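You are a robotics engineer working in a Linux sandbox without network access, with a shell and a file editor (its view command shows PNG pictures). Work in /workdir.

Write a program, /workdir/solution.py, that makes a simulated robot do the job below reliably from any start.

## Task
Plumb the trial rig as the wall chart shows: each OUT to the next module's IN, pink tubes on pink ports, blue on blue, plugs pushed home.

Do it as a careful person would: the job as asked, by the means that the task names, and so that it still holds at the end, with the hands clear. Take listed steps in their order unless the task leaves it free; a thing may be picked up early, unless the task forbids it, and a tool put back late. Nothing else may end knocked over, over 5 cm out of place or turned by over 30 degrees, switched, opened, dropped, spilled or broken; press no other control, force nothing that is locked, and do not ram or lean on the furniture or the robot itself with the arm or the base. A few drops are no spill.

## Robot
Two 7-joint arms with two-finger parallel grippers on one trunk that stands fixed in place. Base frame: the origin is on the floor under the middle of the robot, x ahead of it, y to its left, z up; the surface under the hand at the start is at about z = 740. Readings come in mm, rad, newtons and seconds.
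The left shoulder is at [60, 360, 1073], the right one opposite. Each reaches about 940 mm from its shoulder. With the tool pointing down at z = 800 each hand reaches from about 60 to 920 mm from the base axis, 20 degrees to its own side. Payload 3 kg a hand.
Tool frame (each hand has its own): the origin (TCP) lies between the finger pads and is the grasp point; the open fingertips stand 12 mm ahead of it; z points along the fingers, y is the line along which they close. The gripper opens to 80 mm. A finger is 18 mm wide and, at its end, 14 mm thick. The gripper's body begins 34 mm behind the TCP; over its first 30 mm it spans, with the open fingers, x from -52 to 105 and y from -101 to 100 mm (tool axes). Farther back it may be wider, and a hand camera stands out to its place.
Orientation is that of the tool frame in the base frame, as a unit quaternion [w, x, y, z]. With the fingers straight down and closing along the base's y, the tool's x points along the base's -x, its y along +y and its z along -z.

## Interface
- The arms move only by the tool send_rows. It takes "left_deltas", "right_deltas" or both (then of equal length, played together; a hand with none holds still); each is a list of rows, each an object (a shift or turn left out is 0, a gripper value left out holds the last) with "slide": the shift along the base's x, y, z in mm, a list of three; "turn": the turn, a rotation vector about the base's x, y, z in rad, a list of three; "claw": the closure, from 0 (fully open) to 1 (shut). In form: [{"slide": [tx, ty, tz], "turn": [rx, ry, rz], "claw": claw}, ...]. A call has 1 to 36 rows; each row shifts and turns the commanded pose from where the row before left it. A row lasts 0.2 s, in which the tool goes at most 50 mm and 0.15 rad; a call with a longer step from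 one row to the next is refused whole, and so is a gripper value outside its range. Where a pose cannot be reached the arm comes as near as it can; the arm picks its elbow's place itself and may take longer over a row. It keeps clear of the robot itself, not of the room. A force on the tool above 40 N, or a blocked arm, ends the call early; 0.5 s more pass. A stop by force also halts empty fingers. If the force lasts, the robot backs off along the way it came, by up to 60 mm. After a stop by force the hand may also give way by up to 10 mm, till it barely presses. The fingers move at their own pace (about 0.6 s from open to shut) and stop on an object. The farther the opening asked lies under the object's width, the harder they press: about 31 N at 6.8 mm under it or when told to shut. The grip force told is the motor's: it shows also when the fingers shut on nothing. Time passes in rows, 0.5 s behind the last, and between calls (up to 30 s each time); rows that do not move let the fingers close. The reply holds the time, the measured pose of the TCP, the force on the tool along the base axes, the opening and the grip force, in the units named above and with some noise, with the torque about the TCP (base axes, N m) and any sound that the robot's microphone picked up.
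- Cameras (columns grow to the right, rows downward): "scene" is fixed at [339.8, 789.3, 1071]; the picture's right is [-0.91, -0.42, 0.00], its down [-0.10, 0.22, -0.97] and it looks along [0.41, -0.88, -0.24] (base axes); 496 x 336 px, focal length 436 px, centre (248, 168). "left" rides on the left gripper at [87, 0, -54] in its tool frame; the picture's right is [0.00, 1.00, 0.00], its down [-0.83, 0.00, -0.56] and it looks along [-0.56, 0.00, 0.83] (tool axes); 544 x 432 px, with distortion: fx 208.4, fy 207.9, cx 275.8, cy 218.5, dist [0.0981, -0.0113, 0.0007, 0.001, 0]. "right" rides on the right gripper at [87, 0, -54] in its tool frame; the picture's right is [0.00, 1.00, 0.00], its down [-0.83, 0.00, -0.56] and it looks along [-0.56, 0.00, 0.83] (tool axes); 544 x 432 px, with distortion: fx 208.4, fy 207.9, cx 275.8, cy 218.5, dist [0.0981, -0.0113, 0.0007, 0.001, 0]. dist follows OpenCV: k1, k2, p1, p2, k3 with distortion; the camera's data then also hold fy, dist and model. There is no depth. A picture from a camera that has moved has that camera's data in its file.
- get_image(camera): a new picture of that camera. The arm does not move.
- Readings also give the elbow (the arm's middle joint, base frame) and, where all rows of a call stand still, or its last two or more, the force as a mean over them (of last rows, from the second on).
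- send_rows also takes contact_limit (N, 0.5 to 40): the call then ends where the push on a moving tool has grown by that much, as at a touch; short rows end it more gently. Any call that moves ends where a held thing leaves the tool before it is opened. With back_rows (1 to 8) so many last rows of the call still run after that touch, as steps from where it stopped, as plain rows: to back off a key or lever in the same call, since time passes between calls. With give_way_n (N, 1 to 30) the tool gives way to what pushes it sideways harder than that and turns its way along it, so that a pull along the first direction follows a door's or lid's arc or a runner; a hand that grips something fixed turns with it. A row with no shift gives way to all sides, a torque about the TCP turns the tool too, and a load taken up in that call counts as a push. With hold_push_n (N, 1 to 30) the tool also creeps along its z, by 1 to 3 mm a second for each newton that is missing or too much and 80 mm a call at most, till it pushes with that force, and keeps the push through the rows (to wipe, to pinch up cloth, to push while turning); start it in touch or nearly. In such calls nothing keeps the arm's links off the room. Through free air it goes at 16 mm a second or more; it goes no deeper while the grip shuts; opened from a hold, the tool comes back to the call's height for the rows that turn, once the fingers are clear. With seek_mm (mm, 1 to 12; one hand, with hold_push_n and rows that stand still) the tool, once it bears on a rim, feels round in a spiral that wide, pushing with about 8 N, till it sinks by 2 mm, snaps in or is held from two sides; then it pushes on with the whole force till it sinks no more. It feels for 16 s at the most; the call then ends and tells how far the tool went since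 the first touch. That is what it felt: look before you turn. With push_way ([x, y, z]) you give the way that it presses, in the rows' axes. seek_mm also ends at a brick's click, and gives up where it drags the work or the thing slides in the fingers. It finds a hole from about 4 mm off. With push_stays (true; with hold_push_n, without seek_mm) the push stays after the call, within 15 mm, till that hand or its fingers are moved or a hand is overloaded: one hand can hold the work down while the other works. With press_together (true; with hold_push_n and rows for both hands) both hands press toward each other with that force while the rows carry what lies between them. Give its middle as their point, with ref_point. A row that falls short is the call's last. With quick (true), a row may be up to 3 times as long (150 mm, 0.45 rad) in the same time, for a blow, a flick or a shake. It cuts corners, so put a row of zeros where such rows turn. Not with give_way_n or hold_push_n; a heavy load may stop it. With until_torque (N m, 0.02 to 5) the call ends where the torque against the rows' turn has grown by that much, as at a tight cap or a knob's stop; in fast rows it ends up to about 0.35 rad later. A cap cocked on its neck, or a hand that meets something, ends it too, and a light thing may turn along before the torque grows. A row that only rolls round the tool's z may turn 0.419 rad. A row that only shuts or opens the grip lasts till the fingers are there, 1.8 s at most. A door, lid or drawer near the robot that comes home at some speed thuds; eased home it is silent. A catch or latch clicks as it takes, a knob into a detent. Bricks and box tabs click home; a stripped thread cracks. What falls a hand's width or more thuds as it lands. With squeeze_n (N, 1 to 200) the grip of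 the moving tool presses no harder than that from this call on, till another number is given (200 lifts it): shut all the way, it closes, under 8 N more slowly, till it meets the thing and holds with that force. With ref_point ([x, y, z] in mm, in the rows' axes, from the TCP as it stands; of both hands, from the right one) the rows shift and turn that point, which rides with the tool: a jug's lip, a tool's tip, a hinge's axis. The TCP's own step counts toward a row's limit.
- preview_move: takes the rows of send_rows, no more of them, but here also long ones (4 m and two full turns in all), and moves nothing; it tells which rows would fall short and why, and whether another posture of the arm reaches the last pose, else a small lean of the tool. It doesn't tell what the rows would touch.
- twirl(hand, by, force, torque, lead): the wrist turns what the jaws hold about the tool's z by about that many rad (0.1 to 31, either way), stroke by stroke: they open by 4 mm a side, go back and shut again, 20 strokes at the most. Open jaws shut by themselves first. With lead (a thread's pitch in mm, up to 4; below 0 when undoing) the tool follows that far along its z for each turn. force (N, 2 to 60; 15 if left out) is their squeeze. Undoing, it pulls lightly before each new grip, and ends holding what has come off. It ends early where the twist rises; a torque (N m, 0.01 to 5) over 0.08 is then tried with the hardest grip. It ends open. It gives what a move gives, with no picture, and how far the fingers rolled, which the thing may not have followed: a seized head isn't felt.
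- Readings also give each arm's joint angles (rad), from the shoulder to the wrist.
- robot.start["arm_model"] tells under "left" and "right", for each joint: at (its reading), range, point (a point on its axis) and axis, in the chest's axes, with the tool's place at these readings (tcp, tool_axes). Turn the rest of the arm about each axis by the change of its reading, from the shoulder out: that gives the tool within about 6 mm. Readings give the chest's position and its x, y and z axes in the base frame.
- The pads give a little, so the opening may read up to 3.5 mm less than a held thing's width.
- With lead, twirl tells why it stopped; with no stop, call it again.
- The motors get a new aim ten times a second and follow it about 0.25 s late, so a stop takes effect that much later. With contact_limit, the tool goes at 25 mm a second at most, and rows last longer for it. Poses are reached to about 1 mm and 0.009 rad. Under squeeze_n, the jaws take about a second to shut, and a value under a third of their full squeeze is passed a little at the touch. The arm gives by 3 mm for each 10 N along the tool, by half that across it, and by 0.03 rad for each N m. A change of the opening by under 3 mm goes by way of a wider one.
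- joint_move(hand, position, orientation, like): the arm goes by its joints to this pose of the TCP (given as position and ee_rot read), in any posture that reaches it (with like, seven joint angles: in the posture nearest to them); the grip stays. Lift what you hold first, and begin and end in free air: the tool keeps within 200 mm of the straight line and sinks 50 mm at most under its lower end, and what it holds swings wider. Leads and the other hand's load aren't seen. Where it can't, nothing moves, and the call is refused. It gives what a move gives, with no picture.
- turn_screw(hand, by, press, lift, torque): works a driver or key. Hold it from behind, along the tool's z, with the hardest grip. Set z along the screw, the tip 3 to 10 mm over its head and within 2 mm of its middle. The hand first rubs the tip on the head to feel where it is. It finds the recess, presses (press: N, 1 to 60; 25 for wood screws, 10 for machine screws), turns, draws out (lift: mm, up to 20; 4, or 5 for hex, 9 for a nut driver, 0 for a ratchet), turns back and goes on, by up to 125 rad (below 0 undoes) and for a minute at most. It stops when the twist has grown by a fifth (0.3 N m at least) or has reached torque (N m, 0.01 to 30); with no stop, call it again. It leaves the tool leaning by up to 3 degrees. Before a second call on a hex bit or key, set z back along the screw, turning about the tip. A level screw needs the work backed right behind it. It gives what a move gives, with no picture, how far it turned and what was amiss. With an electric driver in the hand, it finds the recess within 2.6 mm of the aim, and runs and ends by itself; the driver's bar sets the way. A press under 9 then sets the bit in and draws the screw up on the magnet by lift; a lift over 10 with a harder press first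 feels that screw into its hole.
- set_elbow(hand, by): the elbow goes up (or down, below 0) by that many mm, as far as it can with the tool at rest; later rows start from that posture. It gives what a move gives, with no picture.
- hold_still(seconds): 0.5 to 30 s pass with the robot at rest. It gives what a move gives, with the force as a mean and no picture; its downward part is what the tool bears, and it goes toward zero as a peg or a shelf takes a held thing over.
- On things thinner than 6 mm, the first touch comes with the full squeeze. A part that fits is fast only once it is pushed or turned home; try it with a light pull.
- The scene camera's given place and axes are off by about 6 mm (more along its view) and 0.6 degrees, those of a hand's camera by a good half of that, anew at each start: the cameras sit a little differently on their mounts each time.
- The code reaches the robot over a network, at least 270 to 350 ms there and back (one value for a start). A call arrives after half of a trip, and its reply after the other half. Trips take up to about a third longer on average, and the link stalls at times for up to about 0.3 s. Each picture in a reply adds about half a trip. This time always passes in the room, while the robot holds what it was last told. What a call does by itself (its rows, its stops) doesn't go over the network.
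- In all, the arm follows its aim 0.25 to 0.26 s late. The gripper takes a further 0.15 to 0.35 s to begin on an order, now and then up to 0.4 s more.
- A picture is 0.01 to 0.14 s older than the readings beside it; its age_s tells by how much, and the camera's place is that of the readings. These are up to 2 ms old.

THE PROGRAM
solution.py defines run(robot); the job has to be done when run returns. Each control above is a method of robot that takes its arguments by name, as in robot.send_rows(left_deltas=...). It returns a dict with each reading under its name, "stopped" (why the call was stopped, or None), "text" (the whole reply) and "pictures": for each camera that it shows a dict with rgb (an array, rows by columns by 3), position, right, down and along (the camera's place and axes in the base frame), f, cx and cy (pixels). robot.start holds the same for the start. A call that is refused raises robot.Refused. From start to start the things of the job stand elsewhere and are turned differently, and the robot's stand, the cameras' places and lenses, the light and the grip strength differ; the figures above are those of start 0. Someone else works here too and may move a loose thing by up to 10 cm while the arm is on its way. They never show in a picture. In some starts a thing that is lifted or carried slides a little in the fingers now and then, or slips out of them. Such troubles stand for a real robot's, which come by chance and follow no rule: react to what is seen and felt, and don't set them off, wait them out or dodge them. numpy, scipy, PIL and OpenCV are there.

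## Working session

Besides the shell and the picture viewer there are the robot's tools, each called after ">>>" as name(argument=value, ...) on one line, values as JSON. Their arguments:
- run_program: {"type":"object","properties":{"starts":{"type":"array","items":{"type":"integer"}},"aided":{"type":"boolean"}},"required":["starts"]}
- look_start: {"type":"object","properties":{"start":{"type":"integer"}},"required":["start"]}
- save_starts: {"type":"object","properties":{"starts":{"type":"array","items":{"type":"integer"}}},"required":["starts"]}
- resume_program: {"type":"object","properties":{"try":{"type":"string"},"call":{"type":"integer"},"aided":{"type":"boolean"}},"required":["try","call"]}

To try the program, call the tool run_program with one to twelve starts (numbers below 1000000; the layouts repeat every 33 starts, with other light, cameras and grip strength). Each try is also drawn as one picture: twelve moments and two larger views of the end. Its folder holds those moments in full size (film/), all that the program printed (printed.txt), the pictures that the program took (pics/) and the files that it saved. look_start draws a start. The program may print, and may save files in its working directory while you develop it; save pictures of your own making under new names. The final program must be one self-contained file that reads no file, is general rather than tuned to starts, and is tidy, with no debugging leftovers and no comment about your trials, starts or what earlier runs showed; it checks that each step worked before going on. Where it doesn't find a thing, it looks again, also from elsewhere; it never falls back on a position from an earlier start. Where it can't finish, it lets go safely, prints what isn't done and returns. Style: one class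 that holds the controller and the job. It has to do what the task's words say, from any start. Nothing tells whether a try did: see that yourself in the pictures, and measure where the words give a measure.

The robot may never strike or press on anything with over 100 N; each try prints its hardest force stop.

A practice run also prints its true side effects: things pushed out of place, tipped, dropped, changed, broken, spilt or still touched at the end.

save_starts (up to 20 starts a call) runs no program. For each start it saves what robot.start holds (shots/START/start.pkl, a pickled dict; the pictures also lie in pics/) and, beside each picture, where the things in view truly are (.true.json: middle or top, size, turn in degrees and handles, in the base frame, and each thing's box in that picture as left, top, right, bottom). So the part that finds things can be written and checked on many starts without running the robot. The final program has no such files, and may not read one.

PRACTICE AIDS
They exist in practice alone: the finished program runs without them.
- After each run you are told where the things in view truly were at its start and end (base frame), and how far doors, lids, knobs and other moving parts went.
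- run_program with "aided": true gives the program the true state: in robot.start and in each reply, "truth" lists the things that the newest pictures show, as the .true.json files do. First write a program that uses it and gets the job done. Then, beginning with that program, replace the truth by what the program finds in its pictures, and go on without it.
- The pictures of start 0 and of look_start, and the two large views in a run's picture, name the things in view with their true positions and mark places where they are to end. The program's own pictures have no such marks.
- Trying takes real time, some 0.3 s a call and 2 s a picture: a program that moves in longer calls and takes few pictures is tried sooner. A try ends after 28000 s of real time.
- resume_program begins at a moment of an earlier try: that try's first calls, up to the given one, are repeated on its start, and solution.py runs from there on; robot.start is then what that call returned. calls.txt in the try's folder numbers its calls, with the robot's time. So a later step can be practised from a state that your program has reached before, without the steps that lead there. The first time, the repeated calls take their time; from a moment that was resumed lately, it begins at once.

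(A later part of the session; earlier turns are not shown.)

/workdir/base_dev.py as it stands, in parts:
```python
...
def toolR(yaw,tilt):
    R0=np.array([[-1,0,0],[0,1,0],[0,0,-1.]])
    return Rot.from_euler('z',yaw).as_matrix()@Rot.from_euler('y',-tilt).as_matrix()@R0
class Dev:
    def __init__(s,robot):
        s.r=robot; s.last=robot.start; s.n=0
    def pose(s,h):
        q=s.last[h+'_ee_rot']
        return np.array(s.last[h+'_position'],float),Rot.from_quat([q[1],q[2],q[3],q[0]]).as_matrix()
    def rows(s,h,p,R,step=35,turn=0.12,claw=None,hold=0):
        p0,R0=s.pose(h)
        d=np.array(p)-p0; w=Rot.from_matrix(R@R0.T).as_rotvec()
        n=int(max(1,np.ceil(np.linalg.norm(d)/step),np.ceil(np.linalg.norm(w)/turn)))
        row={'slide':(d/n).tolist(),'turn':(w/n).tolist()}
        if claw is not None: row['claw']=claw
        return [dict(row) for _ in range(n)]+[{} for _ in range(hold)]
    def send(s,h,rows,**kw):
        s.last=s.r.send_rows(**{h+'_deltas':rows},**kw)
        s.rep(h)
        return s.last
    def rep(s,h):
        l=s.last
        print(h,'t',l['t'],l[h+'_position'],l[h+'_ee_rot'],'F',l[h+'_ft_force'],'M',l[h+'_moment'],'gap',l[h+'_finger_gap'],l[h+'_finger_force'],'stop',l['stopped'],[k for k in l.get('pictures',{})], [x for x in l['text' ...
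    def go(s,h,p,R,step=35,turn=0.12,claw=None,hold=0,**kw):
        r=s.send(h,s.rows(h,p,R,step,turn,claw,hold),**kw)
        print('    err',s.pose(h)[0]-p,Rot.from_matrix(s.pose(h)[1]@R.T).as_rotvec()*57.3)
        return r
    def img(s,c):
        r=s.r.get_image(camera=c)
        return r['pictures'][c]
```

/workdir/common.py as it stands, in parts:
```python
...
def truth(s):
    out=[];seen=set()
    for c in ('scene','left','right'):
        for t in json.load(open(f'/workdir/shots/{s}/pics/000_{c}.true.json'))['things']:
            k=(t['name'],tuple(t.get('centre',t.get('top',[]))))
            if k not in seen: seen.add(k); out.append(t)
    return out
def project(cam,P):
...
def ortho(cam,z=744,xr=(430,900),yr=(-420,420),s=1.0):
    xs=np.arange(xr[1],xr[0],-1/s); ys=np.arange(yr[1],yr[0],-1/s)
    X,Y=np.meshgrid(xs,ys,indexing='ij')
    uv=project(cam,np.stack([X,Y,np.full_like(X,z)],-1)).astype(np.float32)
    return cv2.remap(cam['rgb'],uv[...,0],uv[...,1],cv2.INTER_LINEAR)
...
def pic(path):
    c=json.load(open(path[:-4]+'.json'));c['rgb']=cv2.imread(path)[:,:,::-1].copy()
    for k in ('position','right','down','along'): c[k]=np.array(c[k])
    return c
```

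```bash
cd /workdir; ls -R runs/003_start0 | head -70; cat runs/003_start0/calls.txt | cut -c1-200 | head -8; head -c 400 runs/003_start0/printed.txt
```

```text
runs/003_start0:
calls.txt
film
film.png
pics
printed.txt
solution.py

runs/003_start0/film:
00_0s.png
01_5s.png
02_5s.png
03_6s.png
04_6s.png
05_12s.png
06_12s.png
07_14s.png
08_14s.png
09_20s.png
10_20s.png
11_20s.png

runs/003_start0/pics:
000_left.json
000_left.png
000_right.json
000_right.png
000_scene.json
000_scene.png
001_left.json
001_left.png
003_left.json
003_left.png
005_left.json
005_left.png
007_scene.json
007_scene.png
009_right.json
009_right.png
012_left.json
012_left.png
014_right.json
014_right.png
015_scene.json
015_scene.png
017_left.json
017_left.png
018_right.json
018_right.png
020_left.json
020_left.png
021_right.json
021_right.png
1 0.2 s get_image
2 2.6 s send_rows
3 3.1 s get_image
4 4.7 s send_rows
5 5.1 s get_image
6 5.7 s get_image
7 9.1 s send_rows
8 9.7 s get_image
dict_keys(['stopped', 'text', 'taken', 'truth', 'pictures']) taken
left t 2.6 [699.8, 180.2, 850.0] [0.124, -0.001, 0.992, 0.0] F [-1.2, 0.4, 0.0] M [0.02, 0.01, 0.02] gap 79.6 0.0 stop None [] ["left joints allow a turn about the tool's z of: [4.538, -2.443]"]
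    err [-0.2  0.2  0. ] [-0.01  0.07  0.11]
t: 2.6
left_position: [699.8, 180.2, 850.0]
left_ee_rot: [0.124, -0.001, 0.992, 0.0]
left_ft_
```

```bash
cd /workdir; cat > mont.py <<'EOF'
import cv2, numpy as np, sys, glob
def mont(paths,out,cols=3,s=1.0,crop=None):
    ims=[]
    for p in paths:
        im=cv2.imread(p)
        if 'scene' not in p and 'film' not in p: im=im[::-1,::-1]
        if crop: im=im[crop[1]:crop[3],crop[0]:crop[2]]
        im=cv2.resize(im,None,fx=s,fy=s,interpolation=cv2.INTER_CUBIC)
        cv2.putText(im,p.split('/')[-1][:-4],(5,15),0,0.5,(0,255,255),1)
        ims.append(im)
    H=max(i.shape[0] for i in ims);W=max(i.shape[1] for i in ims)
    ims=[np.pad(i,((0,H-i.shape[0]),(0,W-i.shape[1]),(0,0))) for i in ims]
    while len(ims)%cols: ims.append(np.zeros_like(ims[0]))
    cv2.imwrite(out,np.vstack([np.hstack(ims[i:i+cols]) for i in range(0,len(ims),cols)]))
if __name__=='__main__':
    run=glob.glob(f'/workdir/runs/{sys.argv[1]}*')[0]
    ps=[]
    for n in sys.argv[2].split(','): ps+=sorted(glob.glob(f'{run}/pics/{int(n):03d}_*.png'))
    cols=int(sys.argv[3]) if len(sys.argv)>3 else 3
    s=float(sys.argv[4]) if len(sys.argv)>4 else 1
    crop=[int(x) for x in sys.argv[5].split(',')] if len(sys.argv)>5 else None
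    mont(ps,'/workdir/view/a.png',cols,s,crop)
EOF
python3 mont.py 003 3,5,7,9,12,14,17,18,21 3 1.1
```

```text
(no output)
```

View /workdir/view/a.png

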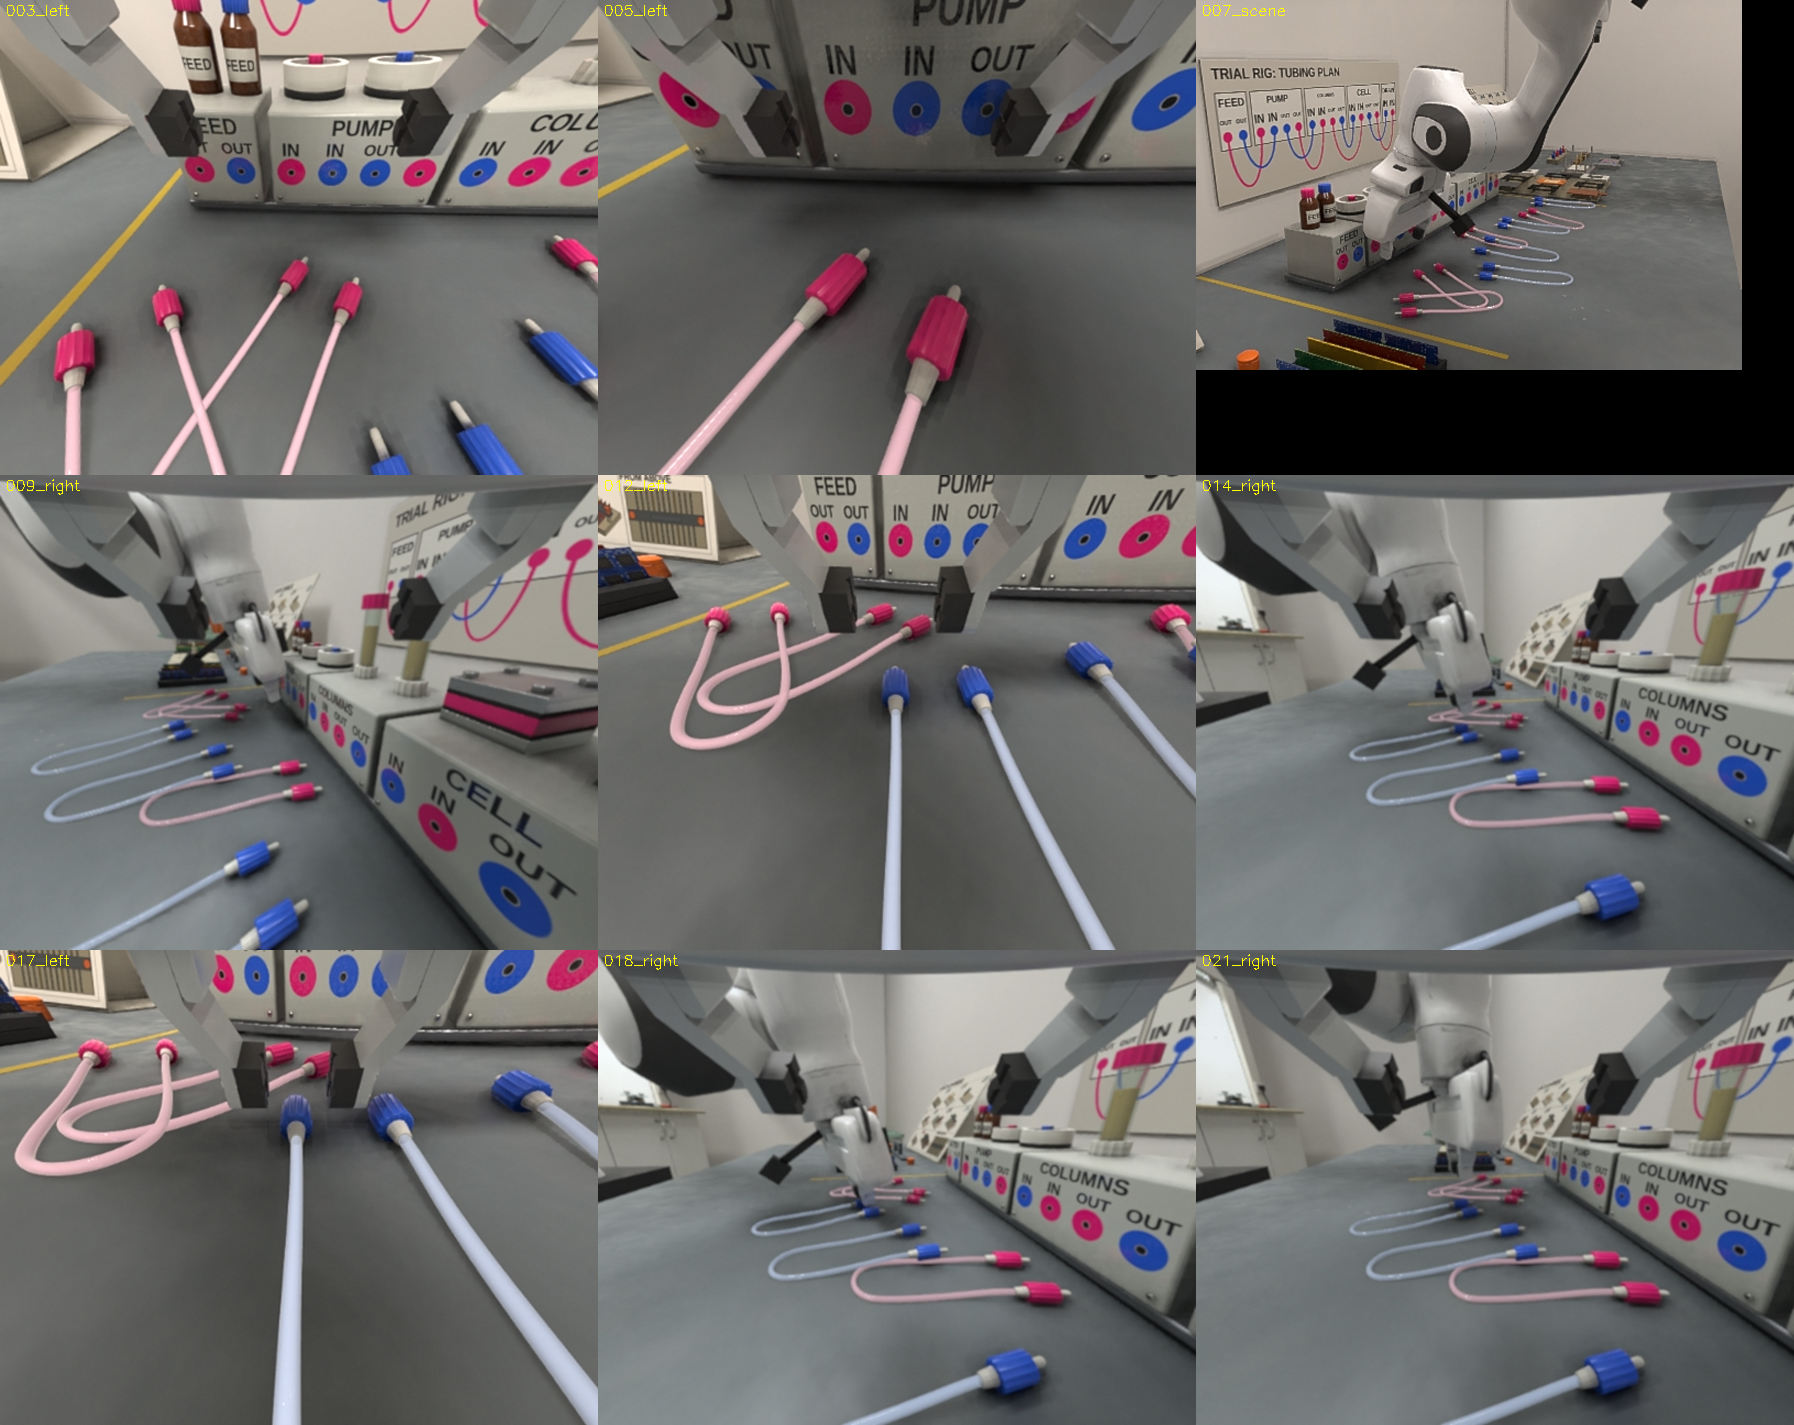

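```bash
cd /workdir; python3 - <<'EOF'
from common import *
R='runs/003_start0/pics/'
def z(p,c,s):
    im=cv2.imread(R+p)[::-1,::-1][c[1]:c[3],c[0]:c[2]]
    return cv2.resize(im,None,fx=s,fy=s,interpolation=cv2.INTER_CUBIC)
a=z('005_left.png',(120,50,420,170),5)
b=z('017_left.png',(170,50,370,190),5)
c=z('021_right.png',(150,90,300,230),5)[:, :500+0]
c=z('021_right.png',(200,90,300,230),5)
o=ortho(pic(R+'005_left.png'),z=746,xr=(660,740),yr=(125,205),s=6)[:,:,::-1]
o2=ortho(pic(R+'003_left.png'),z=746,xr=(640,740),yr=(125,305),s=4.8)[:,:,::-1]
row3=np.hstack([o,o2]); row3=np.pad(row3,((0,0),(0,1500-row3.shape[1]),(0,0)))
cv2.imwrite('view/a.png',np.vstack([a,np.hstack([b,c]),row3]))
EOF
```

```text
(no output)
```

View /workdir/view/a.png

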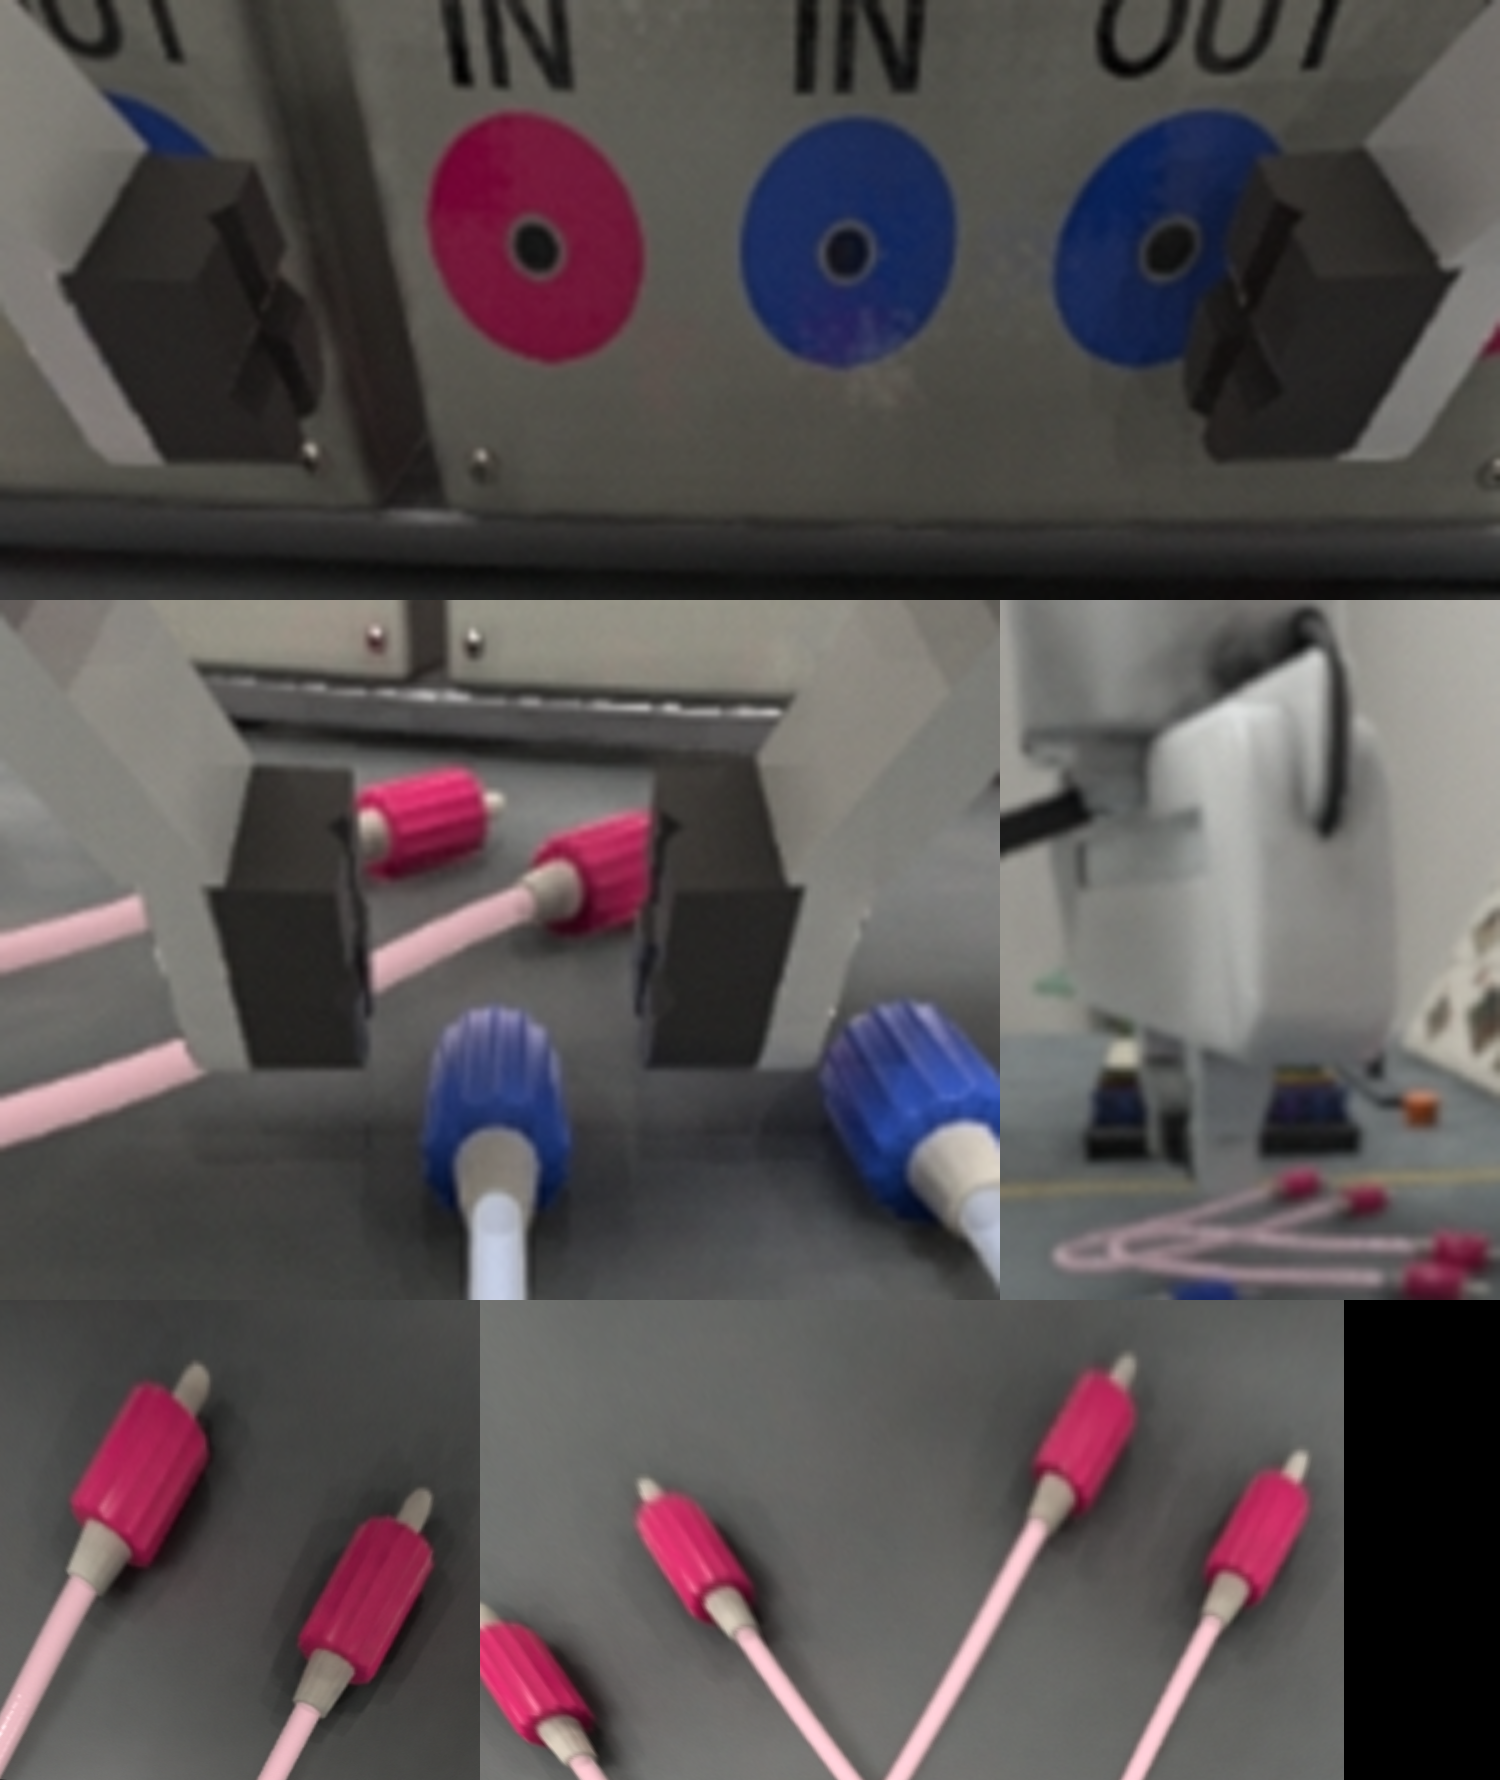

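```bash
cd /workdir; cat > t1.py <<'EOF'
from common import *
from scipy import ndimage as ndi
from scipy.optimize import least_squares
from scipy.spatial.transform import Rotation as Rot
np.set_printoptions(precision=2,suppress=True,linewidth=200)
R='runs/003_start0/pics/'
cams=[pic(R+n+'.png') for n in ('000_left','003_left','005_left','012_left','017_left','020_left')]
def chroma(rgb):
    a=rgb.astype(np.float32);s=a.sum(2)+30
    return (a[...,0]-a[...,1])/s,(a[...,2]-a[...,0])/s
off=np.array([0,36,80,116,152,188,232,268,304,340,384,420,456,492,536,572.])
col='PBPBBPBPPBBPBPBP'
def fix(c,x):
    M=np.stack([c['right'],c['down'],c['along']],1);c=dict(c)
    c['position']=c['position']+M@x[:3];M=M@Rot.from_rotvec(x[3:6]).as_matrix()
    c['right'],c['down'],c['along']=M.T;return c
def disc(c,p,u,k):
    g=np.arange(-17,17.01,.25);A,B=np.meshgrid(g,g)
    uv=project(c,p+A[...,None]*u+B[...,None]*np.array([0,0,1.])).astype(np.float32)
    if uv.min()<0 or uv[...,0].max()>543 or uv[...,1].max()>431: return
    a=cv2.remap(c['rgb'],uv[...,0],uv[...,1],cv2.INTER_LINEAR).astype(float)
    v=a[...,0]-a[...,1] if k=='P' else a[...,2]-a[...,0]
    lo,hi=np.percentile(v,20),np.percentile(v,80)
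    if hi-lo<25: return
    m=ndi.binary_fill_holes(v>(lo+hi)/2);l,n=ndi.label(m);m=l==l[68,68]
    if l[68,68]==0: return
    cs=max(cv2.findContours(m.astype(np.uint8),0,1)[0],key=len)[:,0]*.25-17
    r=least_squares(lambda x:np.hypot(*(cs-x[:2]).T)-x[2],[0,0,12])
    if r.fun.std()>.3: return
    return project(c,p+r.x[0]*u+[0,0,r.x[1]]),r.x,r.fun.std()
x=np.array([0,0,0,0,0,0,795,258,781,-0.035]+[0]*15,float)
def ports(x):
    u=np.array([np.sin(x[9]),-np.cos(x[9]),0]);return x[6:9]+(off+np.r_[0,x[10:]])[:,None]*u,u
for it in range(4):
    P,u=ports(x);obs=[]
    for i,c in enumerate(cams):
        for j in range(16):
            o=disc(fix(c,x),P[j],u,col[j])
            if o: obs.append((i,j,o[0],o[1]))
    def f(x):
        P,u=ports(x);cs=[fix(c,x) for c in cams]
        return np.r_[np.concatenate([project(cs[i],P[j])-uv for i,j,uv,_ in obs]),x[:3]/30,x[3:6]*10,x[10:]/30]
    r=least_squares(f,x);x=r.x
    print(len(obs),r.fun[:2*len(obs)].std(),x[:3],x[3:6]*57.3,x[6:9],x[9]*57.3,off[1:]+x[10:],np.median([o[3][2] for o in obs]))
print(ports(x)[0][:8])
EOF
python3 t1.py
```

```text
5 0.009860136144020518 [ 0.    0.07 -0.25] [-0.16  0.09 -0.09] [792.3 262.7 789.2] -2.2159114131366673 [ 36.    80.   117.09 151.77 187.62 231.7  267.82 304.   340.   384.   420.   456.   492.   536.   572.  ] 12.297786016780396
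17 0.06266859270145328 [ 0.81 -2.    5.86] [-0.19  0.39 -0.1 ] [792.43 262.01 785.44] -2.3382447762622367 [ 34.94  77.9  112.85 147.91 182.96 225.91 261.03 304.   340.   384.   420.   456.   492.   536.   572.  ] 12.09873051899438
17 0.06043220997269691 [ 0.75 -1.89  5.88] [-0.19  0.4  -0.09] [792.53 261.96 785.51] -2.357220080354043 [ 34.94  77.9  112.85 147.89 182.95 225.87 260.98 304.   340.   384.   420.   456.   492.   536.   572.  ] 11.876202189400653
17 0.05921322447157622 [ 0.87 -1.94  5.85] [-0.19  0.4  -0.1 ] [792.47 262.09 785.48] -2.344046427649672 [ 34.94  77.9  112.86 147.9  182.97 225.91 261.03 304.   340.   384.   420.   456.   492.   536.   572.  ] 11.8747656671802
[[792.47 262.09 785.48]
 [791.04 227.18 785.48]
 [789.28 184.26 785.48]
 [787.85 149.33 785.48]
 [786.42 114.31 785.48]
 [784.98  79.27 785.48]
 [783.23  36.38 785.48]
 [781.79   1.28 785.48]]
```

```bash
cd /workdir; cat base_dev.py > solution.py; cat >> solution.py <<'EOF'
def run(robot):
    d=Dev(robot)
    yaw=np.radians(-2.34); n=np.array([np.cos(yaw),np.sin(yaw),0])
    P3=np.array([787.85,149.33,785.5]); P1=np.array([791.04,227.18,785.48])
    d.go('left',P3-n*70+[0,0,60],toolR(yaw,0.2),claw=0.8)
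    for tilt in (0,15,20,25,30):
        R=toolR(yaw,np.radians(tilt))
        d.go('left',P3-n*45+[0,0,7],R,hold=1)
        d.go('left',P3+[0,0,7],R,step=2,contact_limit=3)
        print('TILT',tilt,'dist',(P3-d.pose('left')[0])@n)
        d.go('left',P3-n*45+[0,0,7],R,hold=1)
    d.go('left',[600,0,850],toolR(0,0.3))
    d.go('left',[470,200,850],toolR(0,0.3))
    for tilt in (0,20,25,30,35):
        R=toolR(0,np.radians(tilt))
        d.go('left',[470,200,775],R,hold=1)
        d.go('left',[470,200,735],R,step=2,contact_limit=3)
        print('TILT',tilt,'z',d.pose('left')[0][2])
        d.go('left',[470,200,775],R,hold=1)
EOF
```

```text
(no output)
```

>>> run_program(starts=[0])

```text
start 0: the program ran to its end; ended at 72 s after 33 calls; force stops 0; side effects: none; picture: runs/004_start0/film.png
truly, at the start (base frame, mm): pink jumper tube middle [609.0, 231.0, 745.0]; pink luer plug middle [662.0, 293.0, 746.0], turned -56.0 degrees; pink luer plug middle [686.0, 259.0, 747.0], turned -56.0 degrees; blue jumper tube middle [540.0, 104.0, 743.0]; blue luer plug middle [612.0, 144.0, 746.0], turned -75.0 degrees; blue luer plug middle [622.0, 106.0, 746.0], turned -75.0 degrees; pink jumper tube middle [631.0, 202.0, 743.0]; pink luer plug middle [710.0, 182.0, 746.0], turned -119.0 degrees; pink luer plug middle [691.0, 147.0, 746.0], turned -118.0 degrees; blue jumper tube middle [584.0, 16.0, 744.0]; blue luer plug middle [662.0, 48.0, 746.0], turned -83.0 degrees; blue luer plug middle [665.0, -3.0, 750.0], turned -88.0 degrees; pink jumper tube middle [653.0, -25.0, 743.0]; pink luer plug middle [732.0, -16.0, 746.0], turned -100.0 degrees; pink luer plug middle [731.0, -55.0, 746.0], turned -99.0 degrees; blue jumper tube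 middle [600.0, -129.0, 743.0]
truly, at the end (base frame, mm): pink jumper tube middle [609.0, 231.0, 745.0]; pink luer plug middle [662.0, 293.0, 746.0], turned -56.0 degrees; pink luer plug middle [686.0, 259.0, 747.0], turned -56.0 degrees; blue jumper tube middle [540.0, 104.0, 743.0]; blue luer plug middle [612.0, 144.0, 746.0], turned -75.0 degrees; blue luer plug middle [622.0, 106.0, 746.0], turned -75.0 degrees; pink jumper tube middle [631.0, 202.0, 743.0]; pink luer plug middle [710.0, 182.0, 746.0], turned -119.0 degrees; pink luer plug middle [691.0, 147.0, 746.0], turned -118.0 degrees; blue jumper tube middle [584.0, 16.0, 744.0]; blue luer plug middle [662.0, 48.0, 746.0], turned -83.0 degrees; blue luer plug middle [665.0, -3.0, 750.0], turned -88.0 degrees; pink jumper tube middle [653.0, -25.0, 743.0]; pink luer plug middle [732.0, -16.0, 746.0], turned -100.0 degrees; pink luer plug middle [731.0, -55.0, 746.0], turned -99.0 degrees; blue jumper tube middle [600.0, -129.0, 743.0]
 the force on the tool changed by as much as was asked; the commanded pose now lies on the row's line, as far along as the tool got"]
    err [ 0.   1.7 19.9] [ 0.19 -0.07 -0.31]
TILT 25 z 754.9
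left t 62.4 [469.6, 200.0, 775.5] [0.217, -0.001, 0.976, 0.002] F [-0.4, 0.7, -0.3] M [-0.03, -0.02, 0.03] gap 16.0 0.1 stop None [] ["left joints allow a turn about the tool's z of: [5.061, -2.443]"]
    err [-0.4  0.   0.5] [ 0.2  -0.07  0.16]
left t 63.7 [470.4, 200.4, 775.9] [0.261, -0.002, 0.965, -0.003] F [-1.0, 0.8, -0.2] M [-0.03, -0.01, 0.0] gap 16.0 0.0 stop None [] ["left joints allow a turn about the tool's z of: [4.538, -1.745]"]
    err [0.4 0.4 0.9] [-0.39 -0.27  0.13]
left t 66.0 [470.8, 199.2, 764.8] [0.255, -0.002, 0.967, 0.001] F [1.0, 0.1, 0.5] M [0.01, 0.01, 0.02] gap 16.0 0.1 stop None [] ['left hand out of reach, approached as far as the arm can: row 7 (row 7: joint 6 at its end (1 is at the shoulder); short by 3.0 mm and 0.0 rad)', "left joints allow a turn about the tool's z of: [4.363, -1.745]"]
    err [ 0.8 -0.8 29.8] [0.05 0.45 0.25]
TILT 30 z 764.8
left t 67.2 [469.6, 199.6, 775.3] [0.259, 0.0, 0.966, 0.002] F [-0.7, 0.8, -0.5] M [0.01, 0.0, -0.01] gap 16.0 0.1 stop None [] ["left joints allow a turn about the tool's z of: [4.538, -1.745]"]
    err [-0.4 -0.4  0.3] [ 0.22 -0.02  0.06]
left t 68.3 [470.2, 200.0, 775.6] [0.265, 0.002, 0.964, 0.0] F [-1.1, -0.9, -0.7] M [0.01, 0.01, 0.0] gap 16.0 0.0 stop None [] ['left hand out of reach, approached as far as the arm can: row 1 (row 1: joint 6 at its end (1 is at the shoulder); short by 2.0 mm and 0.087 rad)', "left joints allow a turn about the tool's z of: [4.363, -1.745]"]
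    err [0.2 0.  0.6] [ 0.07  4.26 -0.22]
left t 70.7 [471.8, 199.7, 771.9] [0.265, 0.0, 0.964, 0.005] F [0.4, 0.1, 1.2] M [0.03, 0.0, 0.01] gap 16.0 0.0 stop None [] ['left hand out of reach, approached as far as the arm can: row 8 (row 8: joint 6 at its end (1 is at the shoulder); short by 3.0 mm and 0.0 rad)', "left joints allow a turn about the tool's z of: [4.363, -1.571]"]
    err [ 1.8 -0.3 36.9] [0.55 4.26 0.17]
TILT 35 z 771.9
left t 71.8 [472.2, 198.5, 772.1] [0.27, 0.001, 0.963, 0.006] F [-0.3, 0.0, -0.2] M [0.02, 0.02, -0.02] gap 16.0 0.0 stop None [] ['left hand out of reach, approached as far as the arm can: row 1 (row 1: joint 6 at its end (1 is at the shoulder); short by 4.0 mm and 0.07 rad)', "left joints allow a turn about the tool's z of: [4.363, -1.571]"]
    err [ 2.2 -1.5 -2.9] [0.69 3.68 0.1 ]
```

```bash
cd /workdir; grep -B2 TILT runs/$(ls runs | tail -1)/printed.txt | grep -v '^--' | cut -c1-330
```

```text
left t 8.1 [769.7, 150.4, 791.0] [-0.001, 0.021, 1.0, 0.002] F [-0.9, 0.6, -0.3] M [-0.02, -0.02, -0.01] gap 16.0 0.0 stop stopped in row 16 (left hand): the force on the tool changed by as much as was asked; the commanded pose now lies on the row's line, as far along as the tool got [] ["left joints allow a turn about the tool'
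    err [-18.15   1.07  -1.5 ] [ 0.23  0.11 -0.07]
TILT 0 dist 18.178552744934088
left t 15.8 [776.5, 149.5, 791.2] [0.13, 0.02, 0.991, -0.002] F [-0.6, 0.9, 0.3] M [-0.01, 0.02, -0.01] gap 16.0 0.2 stop stopped in row 19 (left hand): the force on the tool changed by as much as was asked; the commanded pose now lies on the row's line, as far along as the tool got [] ["left joints allow a turn about the tool's
    err [-11.35   0.17  -1.3 ] [0.07 0.05 0.04]
TILT 15 dist 11.347476614624199
left t 23.0 [775.6, 149.8, 792.4] [0.177, 0.019, 0.984, -0.004] F [-0.3, 0.0, 0.6] M [0.05, 0.01, 0.0] gap 16.0 0.1 stop stopped in row 19 (left hand): the force on the tool changed by as much as was asked; the commanded pose now lies on the row's line, as far along as the tool got [] ["left joints allow a turn about the tool's 
    err [-12.25   0.47  -0.1 ] [-0.08 -0.39  0.12]
TILT 20 dist 12.258974941126016
left t 30.2 [775.0, 147.8, 791.7] [0.214, 0.02, 0.977, -0.003] F [0.4, 0.1, -0.2] M [0.01, -0.01, -0.02] gap 16.0 0.1 stop stopped in row 19 (left hand): the force on the tool changed by as much as was asked; the commanded pose now lies on the row's line, as far along as the tool got [] ["left joints allow a turn about the tool'
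    err [-12.85  -1.53  -0.8 ] [0.17 0.29 0.03]
TILT 25 dist 12.776815917774542
left t 37.4 [774.4, 149.2, 792.5] [0.256, 0.019, 0.966, -0.005] F [-0.5, 0.0, 0.8] M [0.01, -0.02, -0.02] gap 16.0 0.1 stop stopped in row 19 (left hand): the force on the tool changed by as much as was asked; the commanded pose now lies on the row's line, as far along as the tool got [] ["left joints allow a turn about the tool
    err [-13.45  -0.13   0.  ] [0.02 0.31 0.09]
TILT 30 dist 13.433476691150002
left t 48.5 [468.8, 199.9, 752.5] [-0.001, -0.002, 1.0, 0.0] F [-0.3, -0.7, -0.6] M [-0.04, 0.01, -0.04] gap 16.0 0.0 stop stopped in row 14 (left hand): the force on the tool changed by as much as was asked; the commanded pose now lies on the row's line, as far along as the tool got [] ["left joints allow a turn about the tool'
    err [-1.2 -0.1 17.5] [0.   0.11 0.23]
TILT 0 z 752.5
left t 55.1 [471.4, 199.7, 754.7] [0.175, -0.001, 0.985, 0.001] F [-0.2, -0.2, 0.5] M [0.01, 0.03, 0.04] gap 16.0 0.0 stop stopped in row 13 (left hand): the force on the tool changed by as much as was asked; the commanded pose now lies on the row's line, as far along as the tool got [] ["left joints allow a turn about the tool'
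    err [ 1.4 -0.3 19.7] [ 0.09 -0.15  0.13]
TILT 20 z 754.7
left t 61.1 [470.0, 201.7, 754.9] [0.217, 0.003, 0.976, 0.001] F [-0.8, -0.4, 1.5] M [0.0, 0.02, -0.01] gap 16.0 0.1 stop stopped in row 13 (left hand): the force on the tool changed by as much as was asked; the commanded pose now lies on the row's line, as far along as the tool got [] ["left joints allow a turn about the tool's
    err [ 0.   1.7 19.9] [ 0.19 -0.07 -0.31]
TILT 25 z 754.9
left t 66.0 [470.8, 199.2, 764.8] [0.255, -0.002, 0.967, 0.001] F [1.0, 0.1, 0.5] M [0.01, 0.01, 0.02] gap 16.0 0.1 stop None [] ['left hand out of reach, approached as far as the arm can: row 7 (row 7: joint 6 at its end (1 is at the shoulder); short by 3.0 mm and 0.0 rad)', "left joints allow a turn about the tool's z of: [4.3
    err [ 0.8 -0.8 29.8] [0.05 0.45 0.25]
TILT 30 z 764.8
left t 70.7 [471.8, 199.7, 771.9] [0.265, 0.0, 0.964, 0.005] F [0.4, 0.1, 1.2] M [0.03, 0.0, 0.01] gap 16.0 0.0 stop None [] ['left hand out of reach, approached as far as the arm can: row 8 (row 8: joint 6 at its end (1 is at the shoulder); short by 3.0 mm and 0.0 rad)', "left joints allow a turn about the tool's z of: [4.363, 
    err [ 1.8 -0.3 36.9] [0.55 4.26 0.17]
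TILT 35 z 771.9
```

```bash
cd /workdir; python3 - <<'EOF'
s=open('base_dev.py').read()
s=s.replace("class Dev:","LOG=open('log.txt','w')\ndef print(*a):\n    LOG.write(' '.join(str(x) for x in a)+'\\n'); LOG.flush()\nclass Dev:")
s=s.replace("""[k for k in l.get('pictures',{})], [x for x in l['text'].split('\\n') if not x.startswith(('t:','left_','right_','chest'))])""","""[x for x in l['text'].split('\\n') if not x.startswith(('t:','left_','right_','chest','left joints','right joints'))])""")
s=s.replace("""        r=s.r.get_image(camera=c)
""","""        r=s.r.get_image(camera=c); s.truth=r.get('truth')
        if s.truth: print('TRUTH',c,[(t['name'][:4],t['centre'],t['yaw'],t['tilt']) for t in (s.truth if isinstance(s.truth,list) else s.truth.get('things',[])) if 'plug' in t['name']][:4])
""")
open('base_dev.py','w').write(s)
EOF
cat base_dev.py > solution.py; cat >> solution.py <<'EOF'
def run(robot):
    d=Dev(robot)
    print(robot.start['truth'])
    yaw=np.radians(-2.34); n=np.array([np.cos(yaw),np.sin(yaw),0])
    P3=np.array([787.85,149.33,785.5]); P1=np.array([791.04,227.18,785.48])
    T=np.radians(15)
    py=np.radians(15); a=np.array([np.cos(py),np.sin(py),0])
    G=np.array([612,144,754.8])-4*a
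    d.go('right',[660,-120,850],toolR(1.45,0.6))
    d.go('left',G+[0,0,40],toolR(py,T),claw=0.7,hold=1)
    d.go('left',G,toolR(py,T),step=10,hold=1)
    d.img('left')
    d.send('left',[{'claw':1.0}]+[{}]*2)
    d.img('left')
    d.go('left',G+[0,0,40],toolR(py,T),step=10,hold=1)
    d.img('left'); d.img('right'); d.img('scene')
    R=toolR(yaw,T)
    pre=P3-n*(14+9+8)+[0,0,8.5]
    d.go('left',pre,R,step=15,hold=2)
    d.go('left',pre,R,step=15,hold=2)
    d.img('left'); d.img('right'); d.img('scene')
    d.go('left',pre+n*25,R,step=1,contact_limit=4)
    print('dist',(P3-d.pose('left')[0])@n)
    d.img('left'); d.img('right')
    for i in range(6):
        r=d.send('left',[{'slide':(n*1.5).tolist()},{},{},{}])
        print('dist',(P3-d.pose('left')[0])@n)
        if abs(r['left_ft_force'][0])>20: break
    d.img('left'); d.img('right')
EOF
```

```text
(no output)
```

>>> run_program(starts=[0], aided=true)

```text
start 0: the program ran to its end; ended at 38 s after 26 calls; force stops 0; side effects: tb blue tube1 a is still touched; picture: runs/005_start0/film.png
truly, at the start (base frame, mm): pink jumper tube middle [609.0, 231.0, 745.0]; pink luer plug middle [662.0, 293.0, 746.0], turned -56.0 degrees; pink luer plug middle [686.0, 259.0, 747.0], turned -56.0 degrees; blue jumper tube middle [540.0, 104.0, 743.0]; blue luer plug middle [612.0, 144.0, 746.0], turned -75.0 degrees; blue luer plug middle [622.0, 106.0, 746.0], turned -75.0 degrees; pink jumper tube middle [631.0, 202.0, 743.0]; pink luer plug middle [710.0, 182.0, 746.0], turned -119.0 degrees; pink luer plug middle [691.0, 147.0, 746.0], turned -118.0 degrees; blue jumper tube middle [584.0, 16.0, 744.0]; blue luer plug middle [662.0, 48.0, 746.0], turned -83.0 degrees; blue luer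 plug middle [665.0, -3.0, 750.0], turned -88.0 degrees; pink jumper tube middle [653.0, -25.0, 743.0]; pink luer plug middle [732.0, -16.0, 746.0], turned -100.0 degrees; pink luer plug middle [731.0, -55.0, 746.0], turned -99.0 degrees; blue jumper tube middle [600.0, -129.0, 743.0]
truly, at the end (base frame, mm): pink jumper tube middle [609.0, 231.0, 745.0]; pink luer plug middle [662.0, 293.0, 746.0], turned -56.0 degrees; pink luer plug middle [686.0, 259.0, 747.0], turned -56.0 degrees; blue jumper tube middle [688.0, 139.0, 756.0]; blue luer plug middle [774.0, 150.0, 784.0], turned -92.0 degrees; blue luer plug middle [747.0, 75.0, 746.0], turned -121.0 degrees; pink jumper tube middle [631.0, 202.0, 743.0]; pink luer plug middle [710.0, 182.0, 746.0], turned -119.0 degrees; pink luer plug middle [691.0, 147.0, 746.0], turned -118.0 degrees; blue jumper tube middle [584.0, 16.0, 744.0]; blue luer plug middle [662.0, 48.0, 746.0], turned -83.0 degrees; blue luer plug middle [665.0, -3.0, 750.0], turned -88.0 degrees; pink jumper tube middle [653.0, -25.0, 743.0]; pink luer plug middle [732.0, -16.0, 746.0], turned -100.0 degrees; pink luer plug middle [731.0, -55.0, 746.0], turned -99.0 degrees; blue jumper tube middle [600.0, -129.0, 743.0]
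```

```bash
cd /workdir; R=runs/$(ls runs | tail -1); ls $R $R/pics | grep -v json | tr '\n' ' '; tail -n +2 $R/log.txt | cut -c1-300
```

```text
runs/005_start0: calls.txt film film.png log.txt pics printed.txt solution.py  runs/005_start0/pics: 000_left.png 000_right.png 000_scene.png 005_left.png 007_left.png 010_left.png 011_right.png 012_scene.png 015_left.png 017_right.png 018_scene.png 020_left.png 021_right.png 030_left.png 031_right.png right t 3.3 [659.5, -119.2, 848.4] [0.221, -0.634, 0.715, 0.195] F [0.2, -0.6, 0.7] M [0.0, 0.0, -0.01] gap 80.0 0.0 stop None []
    err [-0.5  0.8 -1.6] [-0.1  -0.07  0.02]
left t 6.3 [606.4, 141.8, 795.5] [0.13, -0.13, 0.983, 0.019] F [0.5, -0.7, -0.2] M [0.01, 0.02, 0.01] gap 23.8 0.0 stop None []
    err [-1.74 -1.16  0.7 ] [ 0.22 -0.04  0.09]
left t 8.5 [609.0, 144.6, 754.1] [0.13, -0.13, 0.983, 0.015] F [-0.3, 1.7, 3.0] M [0.04, 0.06, 0.02] gap 24.2 0.5 stop None []
    err [ 0.86  1.64 -0.7 ] [-0.23 -0.1   0.03]
TRUTH left [('pink', [662.0, 293.0, 746.0], -56.0, 90), ('pink', [686.0, 259.0, 747.0], -56.0, 88), ('blue', [612.0, 144.0, 746.0], -75.0, 90), ('blue', [622.0, 106.0, 746.0], -75.0, 90)]
left t 10.9 [608.9, 144.6, 754.1] [0.13, -0.129, 0.983, 0.016] F [-1.1, 1.2, 3.1] M [0.03, 0.02, -0.01] gap 11.3 31.4 stop None []
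TRUTH left [('pink', [662.0, 293.0, 746.0], -56.0, 90), ('pink', [686.0, 259.0, 747.0], -56.0, 88), ('blue', [611.0, 145.0, 747.0], -75.0, 90), ('blue', [622.0, 106.0, 746.0], -75.0, 90)]
left t 13.5 [608.1, 142.8, 793.8] [0.13, -0.13, 0.983, 0.016] F [-0.2, 1.4, -0.3] M [-0.02, -0.01, -0.02] gap 11.3 31.1 stop None []
    err [-0.04 -0.16 -1.  ] [-0.12 -0.08  0.05]
TRUTH left [('pink', [662.0, 293.0, 746.0], -56.0, 90), ('pink', [686.0, 259.0, 747.0], -56.0, 88), ('blue', [610.0, 143.0, 787.0], -75.0, 90), ('blue', [623.0, 104.0, 746.0], -77.0, 90)]
TRUTH right [('pink', [662.0, 293.0, 746.0], -56.0, 90), ('pink', [686.0, 259.0, 747.0], -56.0, 88), ('blue', [610.0, 143.0, 787.0], -75.0, 90), ('blue', [623.0, 104.0, 746.0], -77.0, 90)]
TRUTH scene [('pink', [662.0, 293.0, 746.0], -56.0, 90), ('pink', [686.0, 259.0, 747.0], -56.0, 88), ('blue', [610.0, 143.0, 787.0], -75.0, 90), ('blue', [623.0, 104.0, 746.0], -77.0, 90)]
left t 18.3 [757.4, 150.8, 792.5] [0.127, 0.019, 0.992, -0.003] F [0.3, 0.2, 0.2] M [0.03, -0.05, 0.01] gap 11.3 30.1 stop None []
    err [ 0.52  0.2  -1.5 ] [-0.05  0.41  0.14]
left t 19.8 [757.1, 150.7, 794.8] [0.131, 0.023, 0.991, -0.001] F [-0.2, 0.3, -0.3] M [0.02, -0.02, -0.03] gap 11.3 31.2 stop None []
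    err [0.22 0.1  0.8 ] [ 0.23 -0.07 -0.29]
TRUTH left [('pink', [662.0, 293.0, 746.0], -56.0, 90), ('pink', [686.0, 259.0, 747.0], -56.0, 88), ('blue', [759.0, 151.0, 788.0], -93.0, 90), ('blue', [738.0, 79.0, 746.0], -118.0, 90)]
TRUTH right [('pink', [662.0, 293.0, 746.0], -56.0, 90), ('pink', [686.0, 259.0, 747.0], -56.0, 88), ('blue', [759.0, 151.0, 788.0], -93.0, 90), ('blue', [738.0, 79.0, 746.0], -118.0, 90)]
TRUTH scene [('pink', [662.0, 293.0, 746.0], -56.0, 90), ('pink', [686.0, 259.0, 747.0], -56.0, 88), ('blue', [759.0, 151.0, 788.0], -93.0, 90), ('blue', [738.0, 79.0, 746.0], -118.0, 90)]
left t 25.2 [768.0, 150.6, 796.0] [0.131, 0.023, 0.991, -0.001] F [0.0, -1.5, -0.3] M [0.02, 0.0, 0.01] gap 11.3 31.0 stop stopped in row 14 (left hand): the force on the tool changed by as much as was asked; the commanded pose now lies on the row's line, as far along as the tool got ["stopped in ro
    err [-13.86   1.03   2.  ] [ 0.23 -0.07 -0.29]
dist 19.88530104371215
TRUTH left [('pink', [662.0, 293.0, 746.0], -56.0, 90), ('pink', [686.0, 259.0, 747.0], -56.0, 88), ('blue', [770.0, 150.0, 789.0], -93.0, 90), ('blue', [745.0, 76.0, 746.0], -121.0, 90)]
TRUTH right [('pink', [662.0, 293.0, 746.0], -56.0, 90), ('pink', [686.0, 259.0, 747.0], -56.0, 88), ('blue', [770.0, 150.0, 789.0], -93.0, 90), ('blue', [745.0, 76.0, 746.0], -121.0, 90)]
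left t 27.9 [768.1, 150.6, 795.9] [0.131, 0.024, 0.991, -0.001] F [-2.6, -1.3, 0.7] M [-0.02, -0.01, 0.0] gap 11.3 30.8 stop None []
dist 19.785384430277873
left t 29.6 [768.5, 150.5, 795.5] [0.129, 0.024, 0.991, -0.001] F [-9.1, 0.0, 0.6] M [0.01, -0.01, -0.03] gap 11.3 31.7 stop None []
dist 19.38163504134303
left t 31.3 [768.9, 150.1, 794.2] [0.128, 0.024, 0.991, -0.001] F [-10.5, 0.6, 0.9] M [0.0, 0.05, -0.02] gap 11.3 31.5 stop None []
dist 18.965636846814633
left t 33.0 [769.7, 150.0, 792.7] [0.129, 0.021, 0.991, -0.002] F [-12.0, 0.8, -0.9] M [0.09, 0.07, 0.0] gap 11.1 31.3 stop None []
dist 18.162221004142683
left t 34.7 [770.2, 149.8, 792.5] [0.127, 0.021, 0.992, -0.002] F [-13.3, 1.4, -0.9] M [0.05, 0.09, 0.0] gap 11.2 30.7 stop None []
dist 17.654472066575707
left t 36.4 [773.6, 150.2, 792.0] [0.128, 0.02, 0.992, -0.002] F [-6.2, -1.1, -3.0] M [-0.01, 0.1, -0.03] gap 11.2 30.6 stop None []
dist 14.2736389506025
TRUTH left [('pink', [662.0, 293.0, 746.0], -56.0, 90), ('pink', [686.0, 259.0, 747.0], -56.0, 88), ('blue', [774.0, 150.0, 784.0], -92.0, 93), ('blue', [747.0, 75.0, 746.0], -121.0, 90)]
TRUTH right [('pink', [662.0, 293.0, 746.0], -56.0, 90), ('pink', [686.0, 259.0, 747.0], -56.0, 88), ('blue', [774.0, 150.0, 784.0], -92.0, 93), ('blue', [747.0, 75.0, 746.0], -121.0, 90)]
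```

```bash
cd /workdir; python3 mont.py 005 5,10,11,12,15,17,20,30,31 3 1.1
```

```text
(no output)
```

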